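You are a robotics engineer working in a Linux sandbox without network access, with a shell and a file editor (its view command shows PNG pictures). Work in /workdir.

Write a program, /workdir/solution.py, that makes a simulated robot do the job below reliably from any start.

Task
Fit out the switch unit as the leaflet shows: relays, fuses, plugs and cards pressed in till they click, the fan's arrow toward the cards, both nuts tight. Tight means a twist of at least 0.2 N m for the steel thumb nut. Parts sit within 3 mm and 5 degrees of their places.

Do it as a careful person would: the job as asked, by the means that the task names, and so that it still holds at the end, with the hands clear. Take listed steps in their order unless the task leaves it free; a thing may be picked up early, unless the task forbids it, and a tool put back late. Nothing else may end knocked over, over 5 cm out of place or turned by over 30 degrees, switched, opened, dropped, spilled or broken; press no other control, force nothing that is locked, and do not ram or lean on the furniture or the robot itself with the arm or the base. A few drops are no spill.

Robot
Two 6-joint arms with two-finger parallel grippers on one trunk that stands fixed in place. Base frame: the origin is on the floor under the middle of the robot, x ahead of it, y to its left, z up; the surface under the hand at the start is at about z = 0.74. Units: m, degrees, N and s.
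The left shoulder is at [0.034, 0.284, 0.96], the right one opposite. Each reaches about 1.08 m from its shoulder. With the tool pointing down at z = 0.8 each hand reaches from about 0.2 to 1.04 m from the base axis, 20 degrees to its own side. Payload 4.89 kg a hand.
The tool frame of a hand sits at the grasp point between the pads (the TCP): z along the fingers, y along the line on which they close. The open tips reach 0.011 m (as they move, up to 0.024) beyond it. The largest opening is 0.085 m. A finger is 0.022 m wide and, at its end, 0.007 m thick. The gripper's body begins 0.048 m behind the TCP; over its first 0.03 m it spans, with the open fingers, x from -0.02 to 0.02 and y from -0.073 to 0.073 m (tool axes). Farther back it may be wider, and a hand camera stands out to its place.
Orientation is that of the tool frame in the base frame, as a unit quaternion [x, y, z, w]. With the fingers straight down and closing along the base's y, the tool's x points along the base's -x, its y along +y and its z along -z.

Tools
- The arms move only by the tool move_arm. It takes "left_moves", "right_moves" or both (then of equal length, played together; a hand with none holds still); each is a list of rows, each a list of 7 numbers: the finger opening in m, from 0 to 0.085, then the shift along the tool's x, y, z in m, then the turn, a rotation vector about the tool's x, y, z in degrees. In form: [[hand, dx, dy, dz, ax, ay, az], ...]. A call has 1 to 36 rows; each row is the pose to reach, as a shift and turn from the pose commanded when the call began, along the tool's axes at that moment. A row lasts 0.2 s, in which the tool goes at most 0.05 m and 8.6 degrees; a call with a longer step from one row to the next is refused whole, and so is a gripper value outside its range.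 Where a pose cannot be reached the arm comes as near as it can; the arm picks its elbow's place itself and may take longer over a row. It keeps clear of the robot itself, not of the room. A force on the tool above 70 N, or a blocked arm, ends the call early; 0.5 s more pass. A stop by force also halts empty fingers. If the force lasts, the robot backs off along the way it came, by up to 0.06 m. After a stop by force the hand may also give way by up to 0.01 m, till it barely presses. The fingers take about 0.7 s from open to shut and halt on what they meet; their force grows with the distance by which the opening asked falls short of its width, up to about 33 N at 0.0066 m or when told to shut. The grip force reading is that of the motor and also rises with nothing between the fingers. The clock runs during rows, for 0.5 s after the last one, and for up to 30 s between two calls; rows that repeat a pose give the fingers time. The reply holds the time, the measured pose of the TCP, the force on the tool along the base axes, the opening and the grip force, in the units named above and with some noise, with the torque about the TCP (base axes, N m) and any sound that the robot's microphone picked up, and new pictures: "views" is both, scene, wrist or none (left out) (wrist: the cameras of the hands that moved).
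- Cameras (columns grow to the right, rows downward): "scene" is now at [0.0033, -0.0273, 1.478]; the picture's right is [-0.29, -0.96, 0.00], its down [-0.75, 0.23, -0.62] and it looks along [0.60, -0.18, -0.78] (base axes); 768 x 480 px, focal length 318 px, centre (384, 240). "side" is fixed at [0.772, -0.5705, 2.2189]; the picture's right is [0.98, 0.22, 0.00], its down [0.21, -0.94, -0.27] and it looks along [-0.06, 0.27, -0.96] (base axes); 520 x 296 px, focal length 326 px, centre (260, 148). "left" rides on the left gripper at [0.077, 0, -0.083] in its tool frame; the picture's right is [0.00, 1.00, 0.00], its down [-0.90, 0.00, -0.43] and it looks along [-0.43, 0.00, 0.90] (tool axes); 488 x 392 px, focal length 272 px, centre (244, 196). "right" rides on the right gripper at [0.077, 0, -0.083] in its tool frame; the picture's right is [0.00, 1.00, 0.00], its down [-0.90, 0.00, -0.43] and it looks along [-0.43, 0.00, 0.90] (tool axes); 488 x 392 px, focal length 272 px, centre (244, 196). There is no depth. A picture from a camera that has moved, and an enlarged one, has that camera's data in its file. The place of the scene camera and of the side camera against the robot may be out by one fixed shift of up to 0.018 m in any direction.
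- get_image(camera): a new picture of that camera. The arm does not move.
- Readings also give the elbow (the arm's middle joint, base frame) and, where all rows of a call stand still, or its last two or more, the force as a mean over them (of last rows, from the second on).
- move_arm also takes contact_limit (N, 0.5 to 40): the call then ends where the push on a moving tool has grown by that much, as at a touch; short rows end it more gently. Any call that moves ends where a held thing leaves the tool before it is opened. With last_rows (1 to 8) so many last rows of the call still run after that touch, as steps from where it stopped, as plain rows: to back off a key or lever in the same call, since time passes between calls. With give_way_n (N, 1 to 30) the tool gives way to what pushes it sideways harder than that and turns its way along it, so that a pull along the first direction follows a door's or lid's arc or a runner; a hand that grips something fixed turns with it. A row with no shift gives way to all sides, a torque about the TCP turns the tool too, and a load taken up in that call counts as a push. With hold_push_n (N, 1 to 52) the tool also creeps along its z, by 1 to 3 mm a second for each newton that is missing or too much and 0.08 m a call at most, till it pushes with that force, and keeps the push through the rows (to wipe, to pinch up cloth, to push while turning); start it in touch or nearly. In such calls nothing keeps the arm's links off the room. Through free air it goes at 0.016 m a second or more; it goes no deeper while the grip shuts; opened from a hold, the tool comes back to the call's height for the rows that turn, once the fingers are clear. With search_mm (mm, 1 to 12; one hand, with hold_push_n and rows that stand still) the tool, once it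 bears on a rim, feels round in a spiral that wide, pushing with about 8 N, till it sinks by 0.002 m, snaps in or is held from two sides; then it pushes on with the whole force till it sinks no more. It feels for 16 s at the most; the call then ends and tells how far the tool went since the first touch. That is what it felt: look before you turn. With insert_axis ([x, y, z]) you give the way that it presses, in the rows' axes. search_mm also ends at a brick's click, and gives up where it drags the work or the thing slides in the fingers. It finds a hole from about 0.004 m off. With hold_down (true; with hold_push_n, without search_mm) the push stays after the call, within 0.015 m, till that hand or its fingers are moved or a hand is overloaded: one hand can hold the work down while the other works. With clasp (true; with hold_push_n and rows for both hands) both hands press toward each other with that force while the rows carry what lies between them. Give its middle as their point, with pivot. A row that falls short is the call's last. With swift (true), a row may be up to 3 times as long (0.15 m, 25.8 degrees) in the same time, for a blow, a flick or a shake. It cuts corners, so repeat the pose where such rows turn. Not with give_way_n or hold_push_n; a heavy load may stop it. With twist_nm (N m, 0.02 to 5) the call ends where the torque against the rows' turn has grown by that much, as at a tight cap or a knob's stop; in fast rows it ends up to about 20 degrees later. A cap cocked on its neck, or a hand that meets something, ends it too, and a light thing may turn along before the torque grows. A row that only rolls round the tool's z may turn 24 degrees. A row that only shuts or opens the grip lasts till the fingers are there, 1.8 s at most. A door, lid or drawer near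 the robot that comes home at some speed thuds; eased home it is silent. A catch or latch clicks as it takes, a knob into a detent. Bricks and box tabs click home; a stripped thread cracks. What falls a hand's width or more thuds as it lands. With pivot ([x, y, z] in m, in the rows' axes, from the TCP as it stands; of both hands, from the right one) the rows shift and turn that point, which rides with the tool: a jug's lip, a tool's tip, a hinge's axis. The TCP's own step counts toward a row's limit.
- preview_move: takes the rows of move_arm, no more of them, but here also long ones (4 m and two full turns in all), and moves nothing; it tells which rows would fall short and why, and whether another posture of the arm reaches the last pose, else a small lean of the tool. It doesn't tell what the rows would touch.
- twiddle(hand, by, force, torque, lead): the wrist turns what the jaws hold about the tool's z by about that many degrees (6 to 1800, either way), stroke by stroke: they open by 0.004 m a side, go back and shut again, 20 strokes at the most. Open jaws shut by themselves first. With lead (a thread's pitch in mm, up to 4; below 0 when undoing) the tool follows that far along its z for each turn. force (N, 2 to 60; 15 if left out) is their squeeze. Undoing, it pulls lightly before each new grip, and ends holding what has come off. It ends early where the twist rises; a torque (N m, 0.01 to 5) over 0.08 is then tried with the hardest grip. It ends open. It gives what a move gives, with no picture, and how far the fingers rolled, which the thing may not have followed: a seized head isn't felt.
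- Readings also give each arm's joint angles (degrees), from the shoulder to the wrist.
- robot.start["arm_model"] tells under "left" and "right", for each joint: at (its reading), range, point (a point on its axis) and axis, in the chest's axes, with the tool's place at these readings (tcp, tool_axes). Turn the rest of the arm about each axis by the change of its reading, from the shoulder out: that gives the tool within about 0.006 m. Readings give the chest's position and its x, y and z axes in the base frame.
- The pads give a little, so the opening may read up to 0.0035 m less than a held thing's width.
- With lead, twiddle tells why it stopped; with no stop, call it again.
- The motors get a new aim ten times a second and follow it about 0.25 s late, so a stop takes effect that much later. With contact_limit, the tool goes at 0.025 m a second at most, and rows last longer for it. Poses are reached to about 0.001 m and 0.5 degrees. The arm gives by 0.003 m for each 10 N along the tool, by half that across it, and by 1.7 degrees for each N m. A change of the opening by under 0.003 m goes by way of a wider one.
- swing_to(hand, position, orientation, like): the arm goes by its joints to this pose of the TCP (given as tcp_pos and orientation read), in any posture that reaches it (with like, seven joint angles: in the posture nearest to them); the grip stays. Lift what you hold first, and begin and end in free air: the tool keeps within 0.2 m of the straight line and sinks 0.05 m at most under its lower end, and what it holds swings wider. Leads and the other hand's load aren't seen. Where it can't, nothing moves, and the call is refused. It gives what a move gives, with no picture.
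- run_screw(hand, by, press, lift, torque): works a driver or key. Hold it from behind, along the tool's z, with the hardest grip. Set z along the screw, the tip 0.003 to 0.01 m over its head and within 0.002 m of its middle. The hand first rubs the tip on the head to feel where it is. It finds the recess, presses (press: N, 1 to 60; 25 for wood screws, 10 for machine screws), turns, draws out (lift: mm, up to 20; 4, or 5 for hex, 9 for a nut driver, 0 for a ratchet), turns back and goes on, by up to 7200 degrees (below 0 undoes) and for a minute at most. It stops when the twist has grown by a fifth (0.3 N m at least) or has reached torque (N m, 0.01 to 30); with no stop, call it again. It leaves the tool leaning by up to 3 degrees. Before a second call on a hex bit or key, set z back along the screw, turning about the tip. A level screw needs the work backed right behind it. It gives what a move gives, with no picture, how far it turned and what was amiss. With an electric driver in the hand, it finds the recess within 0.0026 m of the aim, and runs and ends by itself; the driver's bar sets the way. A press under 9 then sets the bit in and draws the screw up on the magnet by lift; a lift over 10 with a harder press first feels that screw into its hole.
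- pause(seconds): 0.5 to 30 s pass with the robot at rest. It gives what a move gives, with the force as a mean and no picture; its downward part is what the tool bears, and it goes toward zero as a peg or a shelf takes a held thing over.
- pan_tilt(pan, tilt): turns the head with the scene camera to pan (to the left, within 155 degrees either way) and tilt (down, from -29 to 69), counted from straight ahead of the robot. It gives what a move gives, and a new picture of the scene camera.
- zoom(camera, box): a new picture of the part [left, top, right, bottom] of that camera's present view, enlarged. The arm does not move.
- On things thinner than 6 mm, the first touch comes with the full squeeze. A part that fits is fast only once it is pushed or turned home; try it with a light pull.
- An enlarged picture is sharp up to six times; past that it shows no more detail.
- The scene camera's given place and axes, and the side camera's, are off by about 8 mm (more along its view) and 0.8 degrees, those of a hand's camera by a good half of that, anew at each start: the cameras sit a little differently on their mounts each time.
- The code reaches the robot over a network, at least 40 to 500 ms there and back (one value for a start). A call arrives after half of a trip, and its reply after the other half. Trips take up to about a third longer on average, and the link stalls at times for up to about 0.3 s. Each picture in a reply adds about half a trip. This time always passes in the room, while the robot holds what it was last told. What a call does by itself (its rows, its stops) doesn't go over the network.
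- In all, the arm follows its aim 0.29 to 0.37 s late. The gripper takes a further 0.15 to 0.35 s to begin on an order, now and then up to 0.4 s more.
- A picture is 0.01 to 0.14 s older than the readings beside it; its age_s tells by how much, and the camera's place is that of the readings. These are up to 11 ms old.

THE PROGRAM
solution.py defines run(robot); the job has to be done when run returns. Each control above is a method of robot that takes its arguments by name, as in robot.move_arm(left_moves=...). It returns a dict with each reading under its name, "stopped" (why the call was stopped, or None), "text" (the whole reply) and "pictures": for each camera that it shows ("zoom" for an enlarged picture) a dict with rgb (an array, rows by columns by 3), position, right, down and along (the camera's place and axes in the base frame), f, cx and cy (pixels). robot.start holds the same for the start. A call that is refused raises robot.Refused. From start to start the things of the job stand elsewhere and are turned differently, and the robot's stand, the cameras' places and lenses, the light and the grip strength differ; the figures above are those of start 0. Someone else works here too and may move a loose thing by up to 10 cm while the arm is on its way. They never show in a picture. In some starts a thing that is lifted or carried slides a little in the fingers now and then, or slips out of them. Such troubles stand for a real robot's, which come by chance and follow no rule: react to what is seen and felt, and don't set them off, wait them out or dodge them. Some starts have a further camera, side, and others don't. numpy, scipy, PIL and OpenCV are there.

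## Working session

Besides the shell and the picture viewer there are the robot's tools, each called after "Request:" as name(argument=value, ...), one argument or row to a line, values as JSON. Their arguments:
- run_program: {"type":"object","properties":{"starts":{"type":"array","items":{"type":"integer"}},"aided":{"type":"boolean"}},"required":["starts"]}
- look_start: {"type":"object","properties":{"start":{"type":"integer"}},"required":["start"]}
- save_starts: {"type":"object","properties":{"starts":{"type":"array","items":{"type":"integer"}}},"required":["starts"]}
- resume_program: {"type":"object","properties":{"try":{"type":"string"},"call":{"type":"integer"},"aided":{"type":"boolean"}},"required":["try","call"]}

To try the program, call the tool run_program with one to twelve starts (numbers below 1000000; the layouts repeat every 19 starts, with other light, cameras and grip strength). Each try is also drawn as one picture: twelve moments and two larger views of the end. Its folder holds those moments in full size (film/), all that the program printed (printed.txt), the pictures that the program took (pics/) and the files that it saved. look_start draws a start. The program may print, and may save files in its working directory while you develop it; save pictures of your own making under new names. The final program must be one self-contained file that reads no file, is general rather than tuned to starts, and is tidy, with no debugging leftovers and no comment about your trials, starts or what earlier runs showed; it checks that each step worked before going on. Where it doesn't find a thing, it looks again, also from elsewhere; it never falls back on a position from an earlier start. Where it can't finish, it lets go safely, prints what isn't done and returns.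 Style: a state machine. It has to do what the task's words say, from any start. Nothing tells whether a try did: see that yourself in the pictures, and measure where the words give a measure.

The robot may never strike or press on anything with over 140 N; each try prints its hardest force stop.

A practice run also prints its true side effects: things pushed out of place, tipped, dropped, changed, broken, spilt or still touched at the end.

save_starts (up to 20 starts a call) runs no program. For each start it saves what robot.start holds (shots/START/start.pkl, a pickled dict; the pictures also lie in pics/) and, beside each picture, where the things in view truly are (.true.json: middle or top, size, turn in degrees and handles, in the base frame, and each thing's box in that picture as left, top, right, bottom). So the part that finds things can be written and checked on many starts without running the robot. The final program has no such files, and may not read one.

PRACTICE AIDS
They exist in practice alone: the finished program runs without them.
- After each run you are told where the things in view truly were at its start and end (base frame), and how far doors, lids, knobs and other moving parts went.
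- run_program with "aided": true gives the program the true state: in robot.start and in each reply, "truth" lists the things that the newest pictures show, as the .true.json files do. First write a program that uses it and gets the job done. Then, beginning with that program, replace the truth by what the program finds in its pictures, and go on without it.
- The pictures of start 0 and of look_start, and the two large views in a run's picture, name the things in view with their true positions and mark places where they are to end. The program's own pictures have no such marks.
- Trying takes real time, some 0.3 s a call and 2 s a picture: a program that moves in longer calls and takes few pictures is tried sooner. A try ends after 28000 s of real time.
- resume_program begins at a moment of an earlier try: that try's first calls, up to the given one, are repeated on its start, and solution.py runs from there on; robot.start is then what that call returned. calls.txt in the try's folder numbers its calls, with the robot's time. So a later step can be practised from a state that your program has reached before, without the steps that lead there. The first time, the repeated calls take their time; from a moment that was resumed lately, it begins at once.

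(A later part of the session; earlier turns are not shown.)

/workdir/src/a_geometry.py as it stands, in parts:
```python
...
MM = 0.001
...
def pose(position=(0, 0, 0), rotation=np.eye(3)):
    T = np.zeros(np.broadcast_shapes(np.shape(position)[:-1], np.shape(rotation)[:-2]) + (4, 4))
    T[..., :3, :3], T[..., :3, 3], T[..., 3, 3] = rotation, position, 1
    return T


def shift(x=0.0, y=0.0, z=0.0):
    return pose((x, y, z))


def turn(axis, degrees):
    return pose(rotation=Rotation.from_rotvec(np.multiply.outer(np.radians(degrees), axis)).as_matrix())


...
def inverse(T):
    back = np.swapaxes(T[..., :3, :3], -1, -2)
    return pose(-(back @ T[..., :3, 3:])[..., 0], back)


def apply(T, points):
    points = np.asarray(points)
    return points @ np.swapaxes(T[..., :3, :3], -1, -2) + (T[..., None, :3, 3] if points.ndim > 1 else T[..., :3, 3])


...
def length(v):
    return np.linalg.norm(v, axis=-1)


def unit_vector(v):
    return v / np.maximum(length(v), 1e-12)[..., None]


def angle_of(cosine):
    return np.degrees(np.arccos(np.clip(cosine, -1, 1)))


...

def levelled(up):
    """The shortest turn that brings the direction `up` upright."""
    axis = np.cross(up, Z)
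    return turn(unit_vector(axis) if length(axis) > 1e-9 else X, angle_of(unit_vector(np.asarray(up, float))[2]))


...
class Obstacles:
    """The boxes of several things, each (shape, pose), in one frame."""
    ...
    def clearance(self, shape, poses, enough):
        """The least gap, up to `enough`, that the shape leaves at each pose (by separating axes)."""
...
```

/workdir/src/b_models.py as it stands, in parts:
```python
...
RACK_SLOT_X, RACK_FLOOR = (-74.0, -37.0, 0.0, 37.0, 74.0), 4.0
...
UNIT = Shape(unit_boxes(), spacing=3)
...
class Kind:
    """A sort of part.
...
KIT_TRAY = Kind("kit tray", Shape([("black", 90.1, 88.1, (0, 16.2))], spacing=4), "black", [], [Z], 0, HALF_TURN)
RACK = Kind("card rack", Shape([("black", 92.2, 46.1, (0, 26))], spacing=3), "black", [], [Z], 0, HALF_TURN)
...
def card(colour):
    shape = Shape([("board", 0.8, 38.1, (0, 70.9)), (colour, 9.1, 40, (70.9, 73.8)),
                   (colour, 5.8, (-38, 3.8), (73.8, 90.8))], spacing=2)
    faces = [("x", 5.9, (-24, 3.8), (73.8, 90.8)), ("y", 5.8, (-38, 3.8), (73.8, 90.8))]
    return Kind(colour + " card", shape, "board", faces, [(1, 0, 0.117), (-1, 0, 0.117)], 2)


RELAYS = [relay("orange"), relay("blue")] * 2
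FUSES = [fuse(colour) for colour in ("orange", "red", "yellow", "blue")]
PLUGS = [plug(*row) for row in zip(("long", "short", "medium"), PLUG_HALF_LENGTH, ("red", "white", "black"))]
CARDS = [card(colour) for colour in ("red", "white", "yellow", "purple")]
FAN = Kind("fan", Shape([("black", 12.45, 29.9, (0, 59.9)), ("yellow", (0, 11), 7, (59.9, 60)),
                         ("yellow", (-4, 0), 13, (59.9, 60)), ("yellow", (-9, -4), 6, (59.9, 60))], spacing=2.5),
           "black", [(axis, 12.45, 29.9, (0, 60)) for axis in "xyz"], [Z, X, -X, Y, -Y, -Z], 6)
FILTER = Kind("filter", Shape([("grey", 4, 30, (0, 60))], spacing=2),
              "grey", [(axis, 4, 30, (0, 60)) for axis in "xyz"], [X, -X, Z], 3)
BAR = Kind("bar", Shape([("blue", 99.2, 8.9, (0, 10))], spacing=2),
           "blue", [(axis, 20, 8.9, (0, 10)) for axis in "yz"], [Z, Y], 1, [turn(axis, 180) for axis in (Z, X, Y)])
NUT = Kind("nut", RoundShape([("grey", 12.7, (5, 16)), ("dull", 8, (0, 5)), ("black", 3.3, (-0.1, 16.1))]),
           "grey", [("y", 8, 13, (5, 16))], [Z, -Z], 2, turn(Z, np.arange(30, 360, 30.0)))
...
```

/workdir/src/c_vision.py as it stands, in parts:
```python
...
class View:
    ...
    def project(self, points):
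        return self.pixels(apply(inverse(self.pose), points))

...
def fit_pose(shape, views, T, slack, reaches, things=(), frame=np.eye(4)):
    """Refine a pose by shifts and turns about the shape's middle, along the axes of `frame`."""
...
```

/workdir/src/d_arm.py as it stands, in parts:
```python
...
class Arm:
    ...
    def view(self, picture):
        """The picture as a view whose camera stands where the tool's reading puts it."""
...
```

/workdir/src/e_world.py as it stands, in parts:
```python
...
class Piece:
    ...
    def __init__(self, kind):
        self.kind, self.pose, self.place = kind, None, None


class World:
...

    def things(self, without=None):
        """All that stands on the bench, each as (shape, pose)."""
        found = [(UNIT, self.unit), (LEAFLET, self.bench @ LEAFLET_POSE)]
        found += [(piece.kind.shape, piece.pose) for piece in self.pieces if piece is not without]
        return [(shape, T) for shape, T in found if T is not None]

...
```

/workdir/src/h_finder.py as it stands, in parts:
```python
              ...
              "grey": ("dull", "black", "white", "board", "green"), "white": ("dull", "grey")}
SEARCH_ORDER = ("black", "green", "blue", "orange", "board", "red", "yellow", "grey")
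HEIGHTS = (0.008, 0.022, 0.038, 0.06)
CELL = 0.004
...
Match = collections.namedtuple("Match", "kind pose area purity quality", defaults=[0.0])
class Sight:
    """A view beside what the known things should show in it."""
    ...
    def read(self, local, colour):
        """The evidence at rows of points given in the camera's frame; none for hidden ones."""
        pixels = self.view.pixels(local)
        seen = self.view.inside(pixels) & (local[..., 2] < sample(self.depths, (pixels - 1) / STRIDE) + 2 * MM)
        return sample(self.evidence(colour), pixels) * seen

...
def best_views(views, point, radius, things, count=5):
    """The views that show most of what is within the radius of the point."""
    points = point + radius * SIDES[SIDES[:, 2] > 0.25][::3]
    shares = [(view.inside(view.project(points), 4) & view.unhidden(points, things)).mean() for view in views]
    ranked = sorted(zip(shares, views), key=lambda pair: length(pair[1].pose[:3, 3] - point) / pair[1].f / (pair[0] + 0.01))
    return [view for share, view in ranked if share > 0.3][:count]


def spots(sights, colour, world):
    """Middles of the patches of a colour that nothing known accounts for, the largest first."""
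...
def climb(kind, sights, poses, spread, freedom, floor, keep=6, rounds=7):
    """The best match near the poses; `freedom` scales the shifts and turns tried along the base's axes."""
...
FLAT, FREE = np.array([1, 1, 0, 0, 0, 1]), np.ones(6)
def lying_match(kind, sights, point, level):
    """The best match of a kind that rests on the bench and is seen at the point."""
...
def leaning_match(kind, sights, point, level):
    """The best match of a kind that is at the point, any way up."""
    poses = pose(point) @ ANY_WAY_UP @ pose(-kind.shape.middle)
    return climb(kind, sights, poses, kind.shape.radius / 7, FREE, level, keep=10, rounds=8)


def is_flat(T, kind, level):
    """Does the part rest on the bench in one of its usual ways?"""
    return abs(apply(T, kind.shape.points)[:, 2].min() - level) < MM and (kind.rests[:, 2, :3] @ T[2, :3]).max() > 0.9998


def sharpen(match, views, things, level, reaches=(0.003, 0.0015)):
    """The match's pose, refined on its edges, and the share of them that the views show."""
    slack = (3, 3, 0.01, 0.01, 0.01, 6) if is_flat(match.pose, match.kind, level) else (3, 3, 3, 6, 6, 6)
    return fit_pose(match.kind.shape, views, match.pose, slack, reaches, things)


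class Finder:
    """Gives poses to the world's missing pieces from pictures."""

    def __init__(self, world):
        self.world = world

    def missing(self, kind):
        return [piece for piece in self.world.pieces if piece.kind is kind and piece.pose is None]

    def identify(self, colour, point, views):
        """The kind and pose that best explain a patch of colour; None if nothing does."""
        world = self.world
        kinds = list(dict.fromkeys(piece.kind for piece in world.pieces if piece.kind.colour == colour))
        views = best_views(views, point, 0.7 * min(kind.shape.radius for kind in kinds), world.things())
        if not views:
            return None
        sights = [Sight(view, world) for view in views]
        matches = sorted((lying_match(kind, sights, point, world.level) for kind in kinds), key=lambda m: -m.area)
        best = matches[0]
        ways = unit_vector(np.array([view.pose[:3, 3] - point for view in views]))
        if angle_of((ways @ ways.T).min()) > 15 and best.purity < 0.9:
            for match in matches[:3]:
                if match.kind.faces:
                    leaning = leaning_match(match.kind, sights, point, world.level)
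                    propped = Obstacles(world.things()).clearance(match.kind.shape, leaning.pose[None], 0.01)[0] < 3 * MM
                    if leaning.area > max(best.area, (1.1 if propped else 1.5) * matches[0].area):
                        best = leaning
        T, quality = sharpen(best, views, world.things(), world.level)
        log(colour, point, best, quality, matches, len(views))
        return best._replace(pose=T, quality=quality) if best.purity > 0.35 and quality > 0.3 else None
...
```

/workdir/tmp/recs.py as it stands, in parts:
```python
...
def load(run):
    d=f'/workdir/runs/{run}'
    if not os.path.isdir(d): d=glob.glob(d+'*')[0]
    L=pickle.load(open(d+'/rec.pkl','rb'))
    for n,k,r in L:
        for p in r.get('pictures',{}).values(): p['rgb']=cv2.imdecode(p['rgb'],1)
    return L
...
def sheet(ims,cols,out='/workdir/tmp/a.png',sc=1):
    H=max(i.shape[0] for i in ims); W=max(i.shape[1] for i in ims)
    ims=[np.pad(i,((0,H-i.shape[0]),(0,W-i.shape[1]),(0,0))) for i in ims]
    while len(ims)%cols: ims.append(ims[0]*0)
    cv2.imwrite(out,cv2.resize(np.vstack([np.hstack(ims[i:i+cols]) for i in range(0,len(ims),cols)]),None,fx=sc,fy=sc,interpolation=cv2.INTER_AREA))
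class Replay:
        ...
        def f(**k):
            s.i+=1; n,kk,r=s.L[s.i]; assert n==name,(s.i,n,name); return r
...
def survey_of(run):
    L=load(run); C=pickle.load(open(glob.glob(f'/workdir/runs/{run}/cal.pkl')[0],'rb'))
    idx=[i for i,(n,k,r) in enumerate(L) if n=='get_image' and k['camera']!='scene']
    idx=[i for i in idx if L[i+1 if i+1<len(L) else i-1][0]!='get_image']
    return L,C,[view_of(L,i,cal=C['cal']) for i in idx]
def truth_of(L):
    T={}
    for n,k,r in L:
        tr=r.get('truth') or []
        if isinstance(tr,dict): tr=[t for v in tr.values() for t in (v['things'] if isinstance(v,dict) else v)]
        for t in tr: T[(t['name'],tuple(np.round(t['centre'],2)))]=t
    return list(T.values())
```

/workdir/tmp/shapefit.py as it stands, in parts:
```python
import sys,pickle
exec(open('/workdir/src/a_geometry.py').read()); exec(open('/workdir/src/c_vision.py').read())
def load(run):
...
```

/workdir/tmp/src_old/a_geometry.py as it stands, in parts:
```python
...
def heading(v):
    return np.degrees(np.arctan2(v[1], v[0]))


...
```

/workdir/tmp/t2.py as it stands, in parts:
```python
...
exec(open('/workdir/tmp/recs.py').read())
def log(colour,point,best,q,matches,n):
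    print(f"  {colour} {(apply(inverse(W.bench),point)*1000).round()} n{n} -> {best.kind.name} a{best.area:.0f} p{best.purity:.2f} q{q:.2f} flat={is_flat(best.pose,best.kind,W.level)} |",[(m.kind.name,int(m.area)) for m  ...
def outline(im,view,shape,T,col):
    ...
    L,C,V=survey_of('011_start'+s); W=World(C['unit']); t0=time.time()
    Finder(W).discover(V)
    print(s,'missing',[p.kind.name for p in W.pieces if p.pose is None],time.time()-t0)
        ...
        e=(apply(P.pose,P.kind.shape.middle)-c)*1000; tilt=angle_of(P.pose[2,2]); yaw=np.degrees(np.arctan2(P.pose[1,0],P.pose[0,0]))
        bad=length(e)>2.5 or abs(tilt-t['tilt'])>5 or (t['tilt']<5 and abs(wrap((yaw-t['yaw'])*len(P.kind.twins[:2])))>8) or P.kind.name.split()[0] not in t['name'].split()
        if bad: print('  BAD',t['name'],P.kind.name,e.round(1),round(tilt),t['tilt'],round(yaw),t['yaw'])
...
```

```bash
cd /workdir; cat tmp/o1.txt tmp/o2.txt | grep 'black\|rack \|missing' | cut -c1-150 | grep -v 'q0\.[01]' | head -120
```

```text
  black [-312.   -7.   28.] n5 -> kit tray a116101 p1.00 q0.39 flat=True | [('kit tray', 116100), ('card rack', 70586), ('fan', -1424)] 2.6
  black [318.   8.  24.] n4 -> card rack a19218 p0.57 q0.49 flat=True | [('card rack', 19217), ('fan', 7184), ('kit tray', -5377)] 4.0
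  black [379. 159.  28.] n2 -> fan a3960 p0.96 q0.58 flat=True | [('fan', 3959), ('card rack', -4817), ('kit tray', -8731)] 5.0
  black [143.  96.  14.] n5 -> kit tray a351 p0.74 q0.41 flat=True | [('kit tray', 350), ('fan', -2606), ('card rack', -9566)] 7.0
  black [-244.  -38.   30.] n5 -> fan a91 p0.44 q0.24 flat=False | [('fan', 76), ('kit tray', -16), ('card rack', -1297)] 10.1
  rack [347.   8.   4.] n2 -> red card a1312 p0.48 q0.43 flat=False | [] 11.8
  rack [381.  -2.   4.] n2 -> white card a997 p0.60 q0.45 flat=False | [] 11.9
  rack [278.  35.   4.] n2 -> yellow card a3824 p0.78 q0.62 flat=False | [] 11.9
  rack [313.  22.   4.] n2 -> purple card a2063 p0.85 q0.51 flat=False | [] 12.0
  rack [417. -11.   4.] n2 -> filter a-0 p-0.00 q0.68 flat=False | [] 12.1
13 missing [] 30.17933988571167
  black [-302.   -6.   26.] n2 -> kit tray a45370 p1.00 q0.36 flat=True | [('kit tray', 45369), ('card rack', 24452), ('fan', 5455)] 2.6
  black [276. -18.  27.] n5 -> card rack a21422 p0.49 q0.32 flat=True | [('card rack', 21422), ('fan', 6831), ('kit tray', -13944)] 4.1
  black [  77. -134.   27.] n5 -> fan a10388 p0.91 q0.65 flat=True | [('fan', 10388), ('kit tray', 1057), ('card rack', -1732)] 5.3
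  black [-434.  -19.   27.] n1 -> kit tray a1792 p0.83 q0.52 flat=True | [('kit tray', 1791), ('card rack', 824), ('fan', 504)] 5.7
  black [-251.   -7.   21.] n5 -> kit tray a4688 p0.78 q0.42 flat=True | [('kit tray', 4688), ('fan', 615), ('card rack', 186)] 7.1
  black [362. -51.  60.] n1 -> fan a39 p0.56 q0.32 flat=True | [('fan', 38), ('card rack', -6154), ('kit tray', -11005)] 9.7
  rack [311. -19.   4.] n3 -> red card a1817 p0.51 q0.47 flat=False | [] 9.8
  rack [345. -30.   4.] n3 -> white card a1386 p0.89 q0.55 flat=False | [] 9.9
  rack [240.   7.   4.] n3 -> yellow card a4651 p0.79 q0.63 flat=False | [] 9.9
  rack [275.  -5.   4.] n2 -> purple card a2515 p0.91 q0.50 flat=False | [] 10.0
  rack [380. -41.   4.] n2 -> filter a0 p0.00 q0.57 flat=False | [] 10.0
0 missing [] 32.27084755897522
  black [-354.   19.   26.] n1 -> kit tray a29459 p1.00 q0.77 flat=True | [('kit tray', 29458), ('card rack', 15811), ('fan', 907)] 2.1
  black [355.  56.  24.] n5 -> card rack a18801 p0.45 q0.34 flat=True | [('card rack', 18800), ('fan', 3491), ('kit tray', -15204)] 3.7
  black [ 276. -178.   27.] n5 -> fan a10062 p0.91 q0.62 flat=True | [('fan', 10062), ('card rack', -35186), ('kit tray', -64174)] 4.8
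  black [487. 234.  29.] n1 -> fan a-366 p-0.74 q0.20 flat=True | [('fan', -366), ('kit tray', -1352), ('card rack', -1913)] 5.2
  black [ 543. -378.   33.] n1 -> fan a180 p0.46 q0.21 flat=True | [('fan', 180), ('kit tray', -2), ('card rack', -30)] 6.5
  black [ 563. -365.   20.] n1 -> fan a165 p0.42 q0.20 flat=True | [('fan', 164), ('card rack', 156), ('kit tray', 37)] 7.0
  black [-191.   24.   12.] n5 -> card rack a267 p0.14 q0.25 flat=True | [('card rack', 267), ('kit tray', 30), ('fan', -2915)] 8.5
  rack [369.  63.   4.] n3 -> red card a1758 p0.50 q0.48 flat=False | [] 9.0
  rack [407.  61.   4.] n3 -> white card a1845 p0.90 q0.62 flat=False | [] 9.1
  rack [296.  67.   4.] n3 -> yellow card a5019 p0.94 q0.57 flat=False | [] 9.2
  rack [332.  66.   4.] n2 -> purple card a1828 p0.80 q0.46 flat=False | [] 9.2
  rack [444.  57.   4.] n2 -> filter a-7 p-0.20 q0.64 flat=False | [] 9.2
2 missing ['blue fuse'] 34.917043924331665
  black [-313.   -6.   28.] n5 -> kit tray a108723 p0.99 q0.44 flat=True | [('kit tray', 108722), ('card rack', 68029), ('fan', -194)] 2.3
  black [320.  60.  26.] n3 -> card rack a24730 p0.70 q0.45 flat=True | [('card rack', 24730), ('kit tray', 11976), ('fan', 6478)] 3.3
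  black [ 323. -182.   26.] n2 -> fan a4327 p0.94 q0.58 flat=True | [('fan', 4326), ('card rack', -12539), ('kit tray', -28692)] 4.3
  black [485.  67.  21.] n1 -> fan a-397 p-0.29 q0.24 flat=True | [('fan', -396), ('card rack', -1004), ('kit tray', -1894)] 4.8
  black [426.  63.  23.] n2 -> fan a505 p0.83 q0.23 flat=False | [('fan', 295), ('card rack', -6093), ('kit tray', -9453)] 5.6
  black [332. 119.  16.] n3 -> fan a84 p0.05 q0.29 flat=False | [('fan', -217), ('card rack', -7645), ('kit tray', -11339)] 6.8
  black [376. 117.  28.] n2 -> fan a270 p0.55 q0.21 flat=False | [('fan', 134), ('card rack', -6668), ('kit tray', -9489)] 7.7
  black [-363. -121.   19.] n1 -> kit tray a507 p0.39 q0.23 flat=True | [('kit tray', 506), ('fan', -148), ('card rack', -513)] 8.1
  rack [330.  59.   4.] n2 -> red card a2063 p0.85 q0.45 flat=False | [] 9.4
  rack [367.  58.   4.] n2 -> white card a1285 p0.78 q0.52 flat=False | [] 9.5
  rack [256.  54.   4.] n2 -> yellow card a1021 p0.40 q0.43 flat=False | [] 9.5
  rack [293.  56.   4.] n2 -> purple card a804 p0.35 q0.26 flat=False | [] 9.6
  rack [403.  61.   4.] n2 -> filter a27 p0.22 q0.74 flat=False | [] 9.6
6 missing [] 29.63589644432068
  black [-305.   -6.   26.] n2 -> kit tray a42869 p1.00 q0.53 flat=True | [('kit tray', 42868), ('card rack', 24904), ('fan', 5048)] 2.2
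  black [301.  35.  24.] n5 -> card rack a24935 p0.55 q0.44 flat=True | [('card rack', 24934), ('fan', 7503), ('kit tray', -5345)] 3.7
  black [   4. -185.   27.] n5 -> fan a10883 p0.92 q0.63 flat=True | [('fan', 10882), ('kit tray', -20383), ('card rack', -24377)] 4.6
  black [ 543. -370.   30.] n1 -> fan a163 p0.37 q0.25 flat=True | [('fan', 163), ('card rack', -1056), ('kit tray', -1455)] 5.0
  black [-386.  -91.   22.] n1 -> kit tray a909 p0.74 q0.30 flat=True | [('kit tray', 909), ('card rack', 647), ('fan', 291)] 5.5
  black [-271.  -88.    8.] n5 -> card rack a521 p0.70 q0.20 flat=True | [('card rack', 521), ('kit tray', 256), ('fan', 198)] 7.3
  black [-198.  -26.   19.] n5 -> kit tray a132 p0.22 q0.27 flat=True | [('kit tray', 132), ('fan', -2170), ('card rack', -10100)] 8.8
  black [409.  81.  40.] n4 -> fan a-1226 p-0.50 q0.22 flat=False | [('fan', -1432), ('card rack', -14860), ('kit tray', -27507)] 10.0
  black [388.  87.  60.] n3 -> fan a-418 p-0.33 q0.38 flat=True | [('fan', -417), ('card rack', -14401), ('kit tray', -20184)] 12.7
  rack [331.  44.   4.] n3 -> red card a3401 p0.84 q0.58 flat=False | [] 12.7
  rack [365.  57.   4.] n3 -> white card a2068 p0.92 q0.62 flat=False | [] 12.8
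  rack [261.  18.   4.] n3 -> yellow card a3037 p0.65 q0.58 flat=False | [] 12.9
  rack [296.  31.   4.] n3 -> purple card a3028 p0.72 q0.53 flat=False | [] 13.0
  rack [399.  70.   4.] n3 -> filter a139 p0.49 q0.67 flat=False | [] 13.1
8 missing ['medium plug'] 33.310980796813965
  black [-309.   -8.   28.] n5 -> kit tray a106070 p0.99 q0.40 flat=True | [('kit tray', 106069), ('card rack', 63978), ('fan', -154)] 2.3
  black [278.  49.  26.] n5 -> card rack a25412 p0.62 q0.30 flat=True | [('card rack', 25412), ('kit tray', 14444), ('fan', 8760)] 3.7
  black [ 111. -173.   27.] n5 -> fan a10462 p0.95 q0.63 flat=True | [('fan', 10461), ('card rack', -19893), ('kit tray', -37612)] 4.8
  black [-49.  96.  24.] n2 -> card rack a395 p0.93 q0.47 flat=True | [('card rack', 395), ('kit tray', 323), ('fan', 226)] 7.4
  black [227. -41.  21.] n5 -> card rack a14947 p0.51 q0.30 flat=True | [('card rack', 14947), ('kit tray', 675), ('fan', -3864)] 10.0
  rack [-50.   1.   4.] n5 -> white card a-8 p-0.21 q0.24 flat=False | [] 10.7
10 missing ['red card', 'purple card'] 41.5121808052063
  black [-311.   -8.   26.] n3 -> kit tray a63810 p1.00 q0.77 flat=True | [('kit tray', 63809), ('card rack', 39385), ('fan', 1625)] 2.5
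  black [265.  49.  25.] n5 -> card rack a18168 p0.38 q0.22 flat=True | [('card rack', 18168), ('fan', 3380), ('kit tray', -2980)] 4.0
  black [ 105. -182.   27.] n5 -> fan a8033 p0.91 q0.61 flat=True | [('fan', 8033), ('kit tray', -17664), ('card rack', -21346)] 4.7
  black [-433.  -70.   27.] n1 -> fan a159 p0.54 q0.22 flat=True | [('fan', 158), ('card rack', -589), ('kit tray', -2464)] 5.2
  black [283.  97.  22.] n5 -> card rack a18261 p0.39 q0.23 flat=True | [('card rack', 18261), ('fan', 2539), ('kit tray', -1201)] 7.5
11 missing ['card rack', 'red card', 'white card', 'purple card'] 41.820642948150635
  black [-324.    4.   26.] n4 -> kit tray a79601 p1.00 q0.29 flat=True | [('kit tray', 79601), ('card rack', 46473), ('fan', 9531)] 2.7
  black [299. -10.  26.] n5 -> card rack a24949 p0.61 q0.29 flat=True | [('card rack', 24948), ('fan', 7409), ('kit tray', -6075)] 4.2
  black [138. 101.  24.] n5 -> fan a655 p0.49 q0.23 flat=True | [('fan', 655), ('kit tray', -1017), ('card rack', -4632)] 5.8
  black [327.  47.  26.] n5 -> card rack a24790 p0.57 q0.34 flat=True | [('card rack', 24790), ('fan', 3808), ('kit tray', -4676)] 7.2
  black [214. -52.  30.] n5 -> fan a7634 p0.87 q0.55 flat=True | [('fan', 7633), ('kit tray', 0), ('card rack', -7740)] 9.0
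  black [263.   6.  16.] n5 -> fan a-1781 p-0.52 q0.22 flat=False | [('fan', -3271), ('kit tray', -12887), ('card rack', -15750)] 10.4
  black [-127.  100.   28.] n5 -> kit tray a1062 p0.68 q0.27 flat=True | [('kit tray', 1061), ('card rack', 723), ('fan', 205)] 11.9
  black [341. -33.  60.] n2 -> fan a-523 p-0.95 q0.20 flat=False | [('fan', -1049), ('card rack', -4713), ('kit tray', -13166)] 13.5
  rack [290.   9.   4.] n3 -> red card a1238 p0.28 q0.33 flat=False | [] 16.6
  rack [290.   9.   4.] n3 -> white card a1236 p0.28 q0.33 flat=False | [] 16.7
  rack [290.   9.   4.] n3 -> yellow card a6749 p0.92 q0.64 flat=False | [] 16.8
  rack [327.  11.   4.] n2 -> purple card a1786 p0.72 q0.48 flat=False | [] 16.8
  rack [441.  20.   4.] n2 -> filter a66 p0.56 q0.45 flat=False | [] 16.9
12 missing ['kit tray', 'red card', 'white card'] 50.2532856464386
  black [-290.   -3.   27.] n3 -> kit tray a60808 p1.00 q0.76 flat=True | [('kit tray', 60807), ('card rack', 37687), ('fan', 6855)] 2.4
  black [313.  55.  25.] n5 -> card rack a29034 p0.57 q0.29 flat=True | [('card rack', 29034), ('fan', 7329), ('kit tray', -1846)] 3.9
  black [ 543. -375.   29.] n1 -> fan a1281 p0.98 q0.26 flat=True | [('fan', 1281), ('card rack', 367), ('kit tray', -786)] 4.2
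  black [  16. -156.   28.] n5 -> fan a10600 p0.98 q0.64 flat=True | [('fan', 10599), ('kit tray', -10308), ('card rack', -14065)] 4.9
  black [-422.  -10.   28.] n1 -> kit tray a1202 p0.92 q0.53 flat=True | [('kit tray', 1202), ('card rack', 384), ('fan', 45)] 5.3
  black [-419.  -58.   27.] n1 -> kit tray a1222 p0.85 q0.52 flat=True | [('kit tray', 1222), ('card rack', 909), ('fan', 333)] 6.1
16 missing ['card rack', 'red card', 'white card', 'purple card'] 32.17677283287048
  black [-305.   -8.   27.] n3 -> kit tray a60071 p1.00 q0.75 flat=True | [('kit tray', 60071), ('card rack', 34220), ('fan', 8079)] 2.4
  black [324.  50.  25.] n5 -> card rack a31632 p0.62 q0.39 flat=True | [('card rack', 31631), ('fan', 7259), ('kit tray', -2176)] 3.8
  black [ 187. -106.   30.] n5 -> fan a9863 p0.84 q0.48 flat=False | [('fan', 8440), ('card rack', -681), ('kit tray', -3558)] 5.2
  black [-191.   39.   13.] n5 -> kit tray a4900 p0.60 q0.28 flat=True | [('kit tray', 4899), ('fan', -2403), ('card rack', -7960)] 7.4
  black [-189.  -43.    8.] n5 -> kit tray a3504 p0.83 q0.26 flat=True | [('kit tray', 3504), ('card rack', -875), ('fan', -1089)] 8.8
  black [-101.  104.   30.] n3 -> kit tray a1484 p0.57 q0.22 flat=True | [('kit tray', 1484), ('card rack', 1449), ('fan', 348)] 9.8
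  black [413.  31.  56.] n2 -> fan a-92 p-0.09 q0.34 flat=True | [('fan', -91), ('card rack', -4026), ('kit tray', -6458)] 10.5
  black [ 162. -105.   24.] n5 -> fan a-819 p-0.39 q0.25 flat=False | [('fan', -1547), ('card rack', -2257), ('kit tray', -6928)] 12.4
  rack [345.  57.   4.] n4 -> red card a1507 p0.29 q0.49 flat=False | [] 12.6
  rack [385.  53.   4.] n4 -> white card a609 p0.16 q0.35 flat=False | [] 12.6
  rack [272.  62.   4.] n4 -> yellow card a4164 p0.66 q0.60 flat=False | [] 12.7
  rack [309.  59.   4.] n4 -> purple card a2142 p0.50 q0.49 flat=False | [] 12.8
  rack [420.  53.   4.] n4 -> filter a186 p0.11 q0.61 flat=False | [] 12.9
17 missing ['red card', 'white card'] 34.427815675735474
  black [-297.   -8.   27.] n4 -> kit tray a68669 p1.00 q0.77 flat=True | [('kit tray', 68668), ('card rack', 47318), ('fan', 10409)] 2.4
  black [355.   6.  24.] n3 -> card rack a14121 p0.59 q0.40 flat=True | [('card rack', 14120), ('fan', 5088), ('kit tray', -1634)] 3.3
  black [ 552. -402.   29.] n1 -> kit tray a7995 p0.98 q0.33 flat=True | [('kit tray', 7995), ('card rack', 7494), ('fan', 2010)] 3.7
  black [   7. -186.   28.] n5 -> fan a10680 p0.97 q0.64 flat=True | [('fan', 10679), ('card rack', -26407), ('kit tray', -38799)] 4.4
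  black [-201.   52.    9.] n5 -> kit tray a-450 p-0.40 q0.21 flat=True | [('kit tray', -449), ('card rack', -2777), ('fan', -4262)] 6.2
  black [-189.  -30.   14.] n5 -> kit tray a329 p0.30 q0.22 flat=True | [('kit tray', 328), ('card rack', -2953), ('fan', -3472)] 8.0
  rack [377.  12.   4.] n2 -> red card a828 p0.88 q0.49 flat=False | [] 8.3
```

```bash
cd /workdir; python3 - <<'E'
p='src/b_models.py'; s=open(p).read()
s=s.replace('''    return Kind(colour + " card", shape, "board", faces, [(1, 0, 0.117), (-1, 0, 0.117)], 2)''','''    kind = Kind(colour + " card", shape, colour, faces, [(1, 0, 0.117), (-1, 0, 0.117), Z], 2)
    kind.rests[2, 2, 3] += RACK_FLOOR * MM
    return kind''')
open(p,'w').write(s)
p='src/h_finder.py'; s=open(p).read()
s=s.replace('''SEARCH_ORDER = ("black", "green", "blue", "orange", "board", "red", "yellow", "grey")
HEIGHTS = (0.008, 0.022, 0.038, 0.06)''','''SEARCH_ORDER = ([[kind] for kind in CARDS[::-1]] + [[RACK], [KIT_TRAY, FAN], PLUGS, [BAR, RELAYS[1], FUSES[3]],
                [RELAYS[0], FUSES[0]], [FUSES[1]], [FUSES[2]], [FILTER, NUT]])
HEIGHTS = (0.008, 0.022, 0.038, 0.06, 0.084)''')
a=s.index('def is_flat'); 
s=s[:a]+'''def is_flat(T, kind, level):
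    """Does the part rest on the bench in one of its usual ways?"""
    return np.any((kind.rests[:, 2, :3] @ T[2, :3] > 0.9998) & (np.abs(kind.rests[:, 2, 3] + level - T[2, 3]) < MM))


def sharpen(match, views, world, without=None):
    """The match with its pose refined on the edges, and with the share of these that the views show."""
    reach = max(3 * MM, match.kind.shape.radius / 12)
    slack = (reach / MM,) * 2 + ((0.01, 0.01, 0.01, 6) if is_flat(match.pose, match.kind, world.level) else (3, 6, 6, 6))
    T, quality = fit_pose(match.kind.shape, views, match.pose, slack, (reach, reach / 2, 1.2 * MM), world.things(without))
    return match._replace(pose=T, quality=quality)


def identify(world, colour, point, views, without=None):
    """The kind and pose that best explain a patch of colour."""
    things = world.things(without)
    kinds = list(dict.fromkeys(piece.kind for piece in world.pieces if piece.kind.colour == colour))
    views = best_views(views, point, 0.7 * min(kind.shape.radius for kind in kinds), things)
    if not views:
        return Match(None, None, 0.0, 0.0)
    sights = [Sight(view, world, without) for view in views]
    matches = sorted((lying_match(kind, sights, point, world.level) for kind in kinds), key=lambda match: -match.area)
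    best = matches[0]
    ways = unit_vector(np.array([view.pose[:3, 3] - point for view in views]))
    if angle_of((ways @ ways.T).min()) > 15 and best.purity < 0.9:
        for match in matches[:3]:
            if match.kind.faces:
                leaning = leaning_match(match.kind, sights, point, world.level)
                propped = Obstacles(things).clearance(match.kind.shape, leaning.pose[None], 0.01)[0] < 3 * MM
                if leaning.area > max(best.area, (1.1 if propped else 1.5) * matches[0].area):
                    best = leaning
    best = sharpen(best, views, world, without)
    log(colour, point, best, matches, len(views))
    return best


def locate_rack(world, views):
    """Find the rack under the cards that stand in it, and the filter in one of its other slots."""
    racked = [piece.pose for piece in world.parts if piece.kind in CARDS and piece.loose and piece.pose[2, 2] > 0.99]
    if not racked:
        return
    seen = best_views(views, racked[0][:3, 3] + Z * 0.03, 0.09, world.things())
    starts = np.array([shift(*T[:2, 3], world.level) @ turn(Z, heading(T)) @ shift(-x * MM)
                       for T in racked for x in RACK_SLOT_X])
    misses = length(apply(starts, np.outer(RACK_SLOT_X, X * MM))[:, :, None] - [T[:3, 3] for T in racked]).min(1).max(1)
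    match = climb(RACK, [Sight(view, world) for view in seen], starts[misses < misses.min() + 0.012], MM, FLAT, world.level)
    match = sharpen(match, seen, world)
    log('rack', match.pose[:3, 3], match, [], len(seen))
    world.rack.pose = match.pose


def locate_filter(world, views):
    piece = world.piece_of(FILTER)
    others = [other.pose[:3, 3] for other in world.parts if other.pose is not None]
    slots = [world.rack.pose @ shift(x * MM, 0, RACK_FLOOR * MM) for x in RACK_SLOT_X]
    best = 0.3
    for slot in slots:
        if length(others - slot[:3, 3]).min() > 0.015:
            seen = best_views(views, apply(slot, Z * 0.06), 0.03, world.things(piece))
            T, quality = fit_pose(FILTER.shape, seen, slot, (3, 3, 0.01, 0.5, 0.5, 3), (0.005, 0.0025, 0.0012), world.things(piece))
            log('filter', T[:3, 3], Match(FILTER, T, 0, 0, quality), [], len(seen))
            if quality > best:
                best, piece.pose = quality, T


def discover(world, views):
    """Account for the patches of colour in the views with missing pieces; a clearer match ousts a doubtful one."""
    for kinds in SEARCH_ORDER:
        if RACK in kinds and world.rack.pose is None:
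            locate_rack(world, views)
        if KIT_TRAY in kinds and world.rack.pose is not None and world.piece_of(FILTER).missing:
            locate_filter(world, views)
        merits = {piece: 0.0 for piece in world.pieces if piece.missing and piece.kind in kinds}
        tried = [np.zeros(3)]
        while merits and min(merits.values()) < 0.33 and len(tried) < 10:
            fresh = [point for point in spots([Sight(view, world) for view in views], kinds[0].colour, world)
                     if length(tried - point).min() > 0.008]
            if not fresh:
                break
            tried.append(fresh[0])
            match = identify(world, kinds[0].colour, fresh[0], views)
            piece = min((piece for piece in merits if piece.kind is match.kind), key=merits.get, default=None)
            if piece and match.purity > 0.35 and match.quality > 0.3 and match.purity * match.quality > merits[piece]:
                piece.pose, merits[piece] = match.pose, match.purity * match.quality
'''
open(p,'w').write(s)
p='src/a_geometry.py'; s=open(p).read()
s=s.replace('''def levelled(up):''','''def heading(T):
    """Where a frame's x axis points (degrees), seen from above."""
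    return np.degrees(np.arctan2(T[..., 1, 0], T[..., 0, 0]))


def levelled(up):''')
open(p,'w').write(s)
p='src/e_world.py'; s=open(p).read()
s=s.replace('''        self.kind, self.pose, self.place = kind, None, None
''','''        self.kind, self.pose, self.place, self.held = kind, None, None, False

    @property
    def loose(self):
        return self.pose is not None and self.place is None

    @property
    def missing(self):
        return self.pose is None and not self.held
''')
s=s.replace('''    def things(self''','''    def piece_of(self, kind):
        return next(piece for piece in self.pieces if piece.kind is kind)

    def things(self''')
open(p,'w').write(s)
p='tmp/t2.py'; s=open(p).read()
s=s.replace('def log(colour,point,best,q,matches,n):\n','def log(colour,point,best,matches,n):\n    q=best.quality\n').replace('Finder(W).discover(V)','discover(W,V)')
s=s.replace("*len(P.kind.twins[:2])))>8)","*(2 if P.kind is FILTER else len(P.kind.twins[:2]))))>8)")
open(p,'w').write(s)
E
cat > tmp/all.sh <<'E'
(python3 tmp/t2.py 13 0 2 6 8 10 > tmp/o1.txt & python3 tmp/t2.py 11 12 16 17 18 > tmp/o2.txt; wait); grep -h 'missing\|BAD' tmp/o1.txt tmp/o2.txt
E
sh tmp/all.sh
```

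```text
13 missing ['white card'] 35.11430382728577
  BAD white plug-in card red card [11.7 34.3  0.8] 0 1 -109 -110.0
0 missing [] 40.283486127853394
  BAD blue relay blue relay [-5.9  8.9  0.3] 90 90 -98 -95.0
  BAD blue blade fuse blue fuse [ 1.1  2.  -3.6] 88 69 78 -84.0
2 missing ['blue fuse'] 46.613670349121094
  BAD blue blade fuse orange fuse [  27.6 -159.7  -18.3] 88 0 -30 -95.0
  BAD white plug-in card red card [ 0.8 36.4  0.3] 0 1 -92 -93.0
6 missing ['purple card'] 36.4216148853302
  BAD orange relay orange relay [  2.   -0.4 -11.6] 90 0 -5 -20.0
  BAD red blade fuse red fuse [ 0.8  1.2 -4.5] 88 106 -20 -24.0
8 missing [] 37.190434217453
  BAD yellow blade fuse yellow fuse [ 8.7 -8.4  0.2] 88 88 -44 -45.0
10 missing [] 35.19371485710144
  BAD orange relay orange relay [ 3.7 -4.4 -4.8] 90 61 -162 -89.0
  BAD orange relay orange relay [13.3 -4.6 -8.8] 90 0 -157 -155.0
  BAD white plug-in card red card [ 4.6 36.2  0.6] 0 1 -98 -98.0
11 missing [] 37.56183195114136
  BAD red blade fuse red fuse [  4.8 -10.3  -3.6] 88 88 -67 -149.0
12 missing [] 44.183056116104126
  BAD yellow blade fuse yellow fuse [ 7.2 -8.  -3.7] 88 70 -64 -81.0
  BAD long link plug long plug [-2.7  0.4 -2.2] 167 0 -167 -167.0
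  BAD white plug-in card white card [-0.2 -1.3 -0.1] 0 1 94 -86.0
16 missing [] 32.54108238220215
17 missing ['red card', 'purple card'] 46.27277207374573
  BAD orange relay orange relay [-5.9 -1.  -9.5] 90 0 -75 104.0
  BAD short link plug short plug [-0.4  0.1  0.4] 178 0 -58 121.0
  BAD red plug-in card white card [ -2.2 -37.9  -0. ] 0 1 -93 -93.0
18 missing ['red card', 'white card'] 36.400816440582275
  BAD yellow blade fuse medium plug [-27.6  15.5   2.4] 90 88 -170 -1.0
  BAD medium link plug medium plug [ 0.4  0.5 -2.6] 90 90 -170 172.0
  BAD red plug-in card purple card [ 1.8 37.  -0.1] 0 1 86 -94.0
  BAD white plug-in card filter [ -2.7 -35.8 -15.5] 0 1 -94 -94.0
```

```bash
cd /workdir; cat >> tmp/recs.py <<'E'
def outline(im,view,shape,T,col,f=lambda u:u):
    for c in shape.corners:
        if apply(inverse(view.pose)@T,c)[:,2].min()<0.02: continue
        u=f(view.project(apply(T,c)))
        for i in range(8):
            for b in (1,2,4):
                if not i&b: cv2.line(im,tuple((u[i]*16).astype(int)),tuple((u[i|b]*16).astype(int)),col,1,cv2.LINE_AA,4)
def crop(view,point,field,things=(),n=200):
    u=view.project(point); h=field/2*view.f/apply(inverse(view.pose),point)[2]; k=n/2/h
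    im=cv2.warpAffine(view.rgb[:,:,::-1],np.array([[k,0,n/2-k*u[0]],[0,k,n/2-k*u[1]]]),(n,n),flags=cv2.INTER_CUBIC)
    for shape,T in things:
        if length(apply(T,shape.middle)-point)<field*0.7: outline(im,view,shape,T,(255,0,255),lambda p:(p-u)*k+n/2)
    return im
E
cat > tmp/t4.py <<'E'
exec(open('/workdir/tmp/recs.py').read())
ims=[]
for a in sys.argv[1:]:
    s,name,k=a.split(':'); L,C,V=survey_of('011_start'+s); W=World(C['unit'])
    for p,(n,T) in zip(W.pieces,pickle.load(open(f'/workdir/tmp/found{s}.pkl','rb'))): p.pose=T
    c=np.array([t for t in truth_of(L) if name in t['name']][int(k)]['centre'])
    vs=best_views(V,c,0.015,[(UNIT,W.unit)],4)
    row=[crop(v,c,0.2 if 'card' in name else 0.09,W.things()[2:] if j else ()) for v in vs for j in (0,1)]
    ims+=row+[np.zeros((200,200,3),np.uint8)]*(8-len(row))
sheet(ims,8)
E
python3 tmp/t4.py "6:orange relay:0" "6:orange relay:1" "10:orange relay:0" "10:orange relay:1" "8:yellow blade:0" "2:blue blade:0" "17:red plug:0" "18:yellow blade:0"; grep -h -B30 '^17 miss' tmp/o2.txt | grep -v 'green\|blue\|orange\|black' | cut -c1-170;  grep -h -B42 '^17 miss' tmp/o2.txt | grep 'purple\|red\|white' | cut -c1-170
```

```text
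  white [284. -77.  18.] n5 -> white card a-1079 p-0.97 q0.11 flat=True | [('white card', -1078)] 13.5
  white [418.  48.  67.] n2 -> white card a-195 p-0.37 q0.21 flat=False | [('white card', -496)] 14.2
  white [-398.  250.   38.] n1 -> white card a-614 p-0.76 q0.11 flat=True | [('white card', -613)] 14.7
  white [ 246. -190.   18.] n5 -> white card a-5319 p-0.95 q0.05 flat=True | [('white card', -5319)] 15.8
  red [-452.  -24.   37.] n1 -> red fuse a771 p0.96 q0.76 flat=True | [('red fuse', 770), ('red card', 11)] 16.7
  red [346.  59.  80.] n4 -> red card a1013 p0.18 q0.39 flat=True | [('red card', 1013), ('red fuse', -16)] 18.3
  red [375.  34.  60.] n3 -> red fuse a375 p0.81 q0.26 flat=False | [('red card', 214), ('red fuse', -222)] 19.5
  red [322.  58.   8.] n4 -> red fuse a638 p0.39 q0.26 flat=True | [('red fuse', 637), ('red card', 195)] 21.0
  rack [345.  57.  -0.] n2 -> card rack a15459 p0.71 q0.61 flat=True | [] 21.4
  filter [308.  58.   4.] n4 -> filter a0 p0.00 q0.27 flat=False | [] 21.4
  filter [347.  53.   4.] n4 -> filter a0 p0.00 q0.32 flat=False | [] 21.5
  filter [420.  52.   4.] n2 -> filter a0 p0.00 q0.73 flat=False | [] 21.5
  red [-452.  -24.   37.] n1 -> red fuse a771 p0.96 q0.76 flat=True | [('red fuse', 770), ('red card', 20)] 39.3
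  yellow [-112. -179.   15.] n5 -> yellow fuse a3372 p0.93 q0.72 flat=True | [('yellow fuse', 3371), ('yellow card', -4502)] 40.1
  grey [ 559. -394.   37.] n1 -> filter a1699 p0.48 q0.27 flat=True | [('filter', 1698), ('nut', -125)] 40.7
  grey [343. 155.  27.] n4 -> filter a1011 p0.36 q0.29 flat=False | [('filter', 614), ('nut', 396)] 42.4
  grey [286. -77.  17.] n5 -> nut a1326 p0.54 q0.63 flat=True | [('nut', 1325), ('filter', -1509)] 44.3
  grey [ 247. -189.   15.] n5 -> nut a1532 p0.59 q0.67 flat=True | [('nut', 1532), ('filter', -3462)] 46.3
17 missing ['red card', 'purple card'] 46.27277207374573
  purple [307.  58.  74.] n5 -> purple card a1286 p0.17 q0.35 flat=True | [('purple card', 1286)] 3.3
  purple [293.  39.  51.] n5 -> purple card a846 p0.12 q0.14 flat=False | [('purple card', -1263)] 4.5
  white [ 532. -106.   37.] n1 -> white card a1104 p0.87 q0.23 flat=True | [('white card', 1104)] 10.9
  white [336. 205.  32.] n1 -> white card a598 p0.50 q0.13 flat=True | [('white card', 597)] 11.3
  white [380.  69.  67.] n3 -> white card a973 p0.35 q0.46 flat=True | [('white card', 972)] 12.3
  white [284. -77.  18.] n5 -> white card a-1079 p-0.97 q0.11 flat=True | [('white card', -1078)] 13.5
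  white [418.  48.  67.] n2 -> white card a-195 p-0.37 q0.21 flat=False | [('white card', -496)] 14.2
  white [-398.  250.   38.] n1 -> white card a-614 p-0.76 q0.11 flat=True | [('white card', -613)] 14.7
  white [ 246. -190.   18.] n5 -> white card a-5319 p-0.95 q0.05 flat=True | [('white card', -5319)] 15.8
  red [-452.  -24.   37.] n1 -> red fuse a771 p0.96 q0.76 flat=True | [('red fuse', 770), ('red card', 11)] 16.7
  red [346.  59.  80.] n4 -> red card a1013 p0.18 q0.39 flat=True | [('red card', 1013), ('red fuse', -16)] 18.3
  red [375.  34.  60.] n3 -> red fuse a375 p0.81 q0.26 flat=False | [('red card', 214), ('red fuse', -222)] 19.5
  red [322.  58.   8.] n4 -> red fuse a638 p0.39 q0.26 flat=True | [('red fuse', 637), ('red card', 195)] 21.0
  red [-452.  -24.   37.] n1 -> red fuse a771 p0.96 q0.76 flat=True | [('red fuse', 770), ('red card', 20)] 39.3
17 missing ['red card', 'purple card'] 46.27277207374573
```

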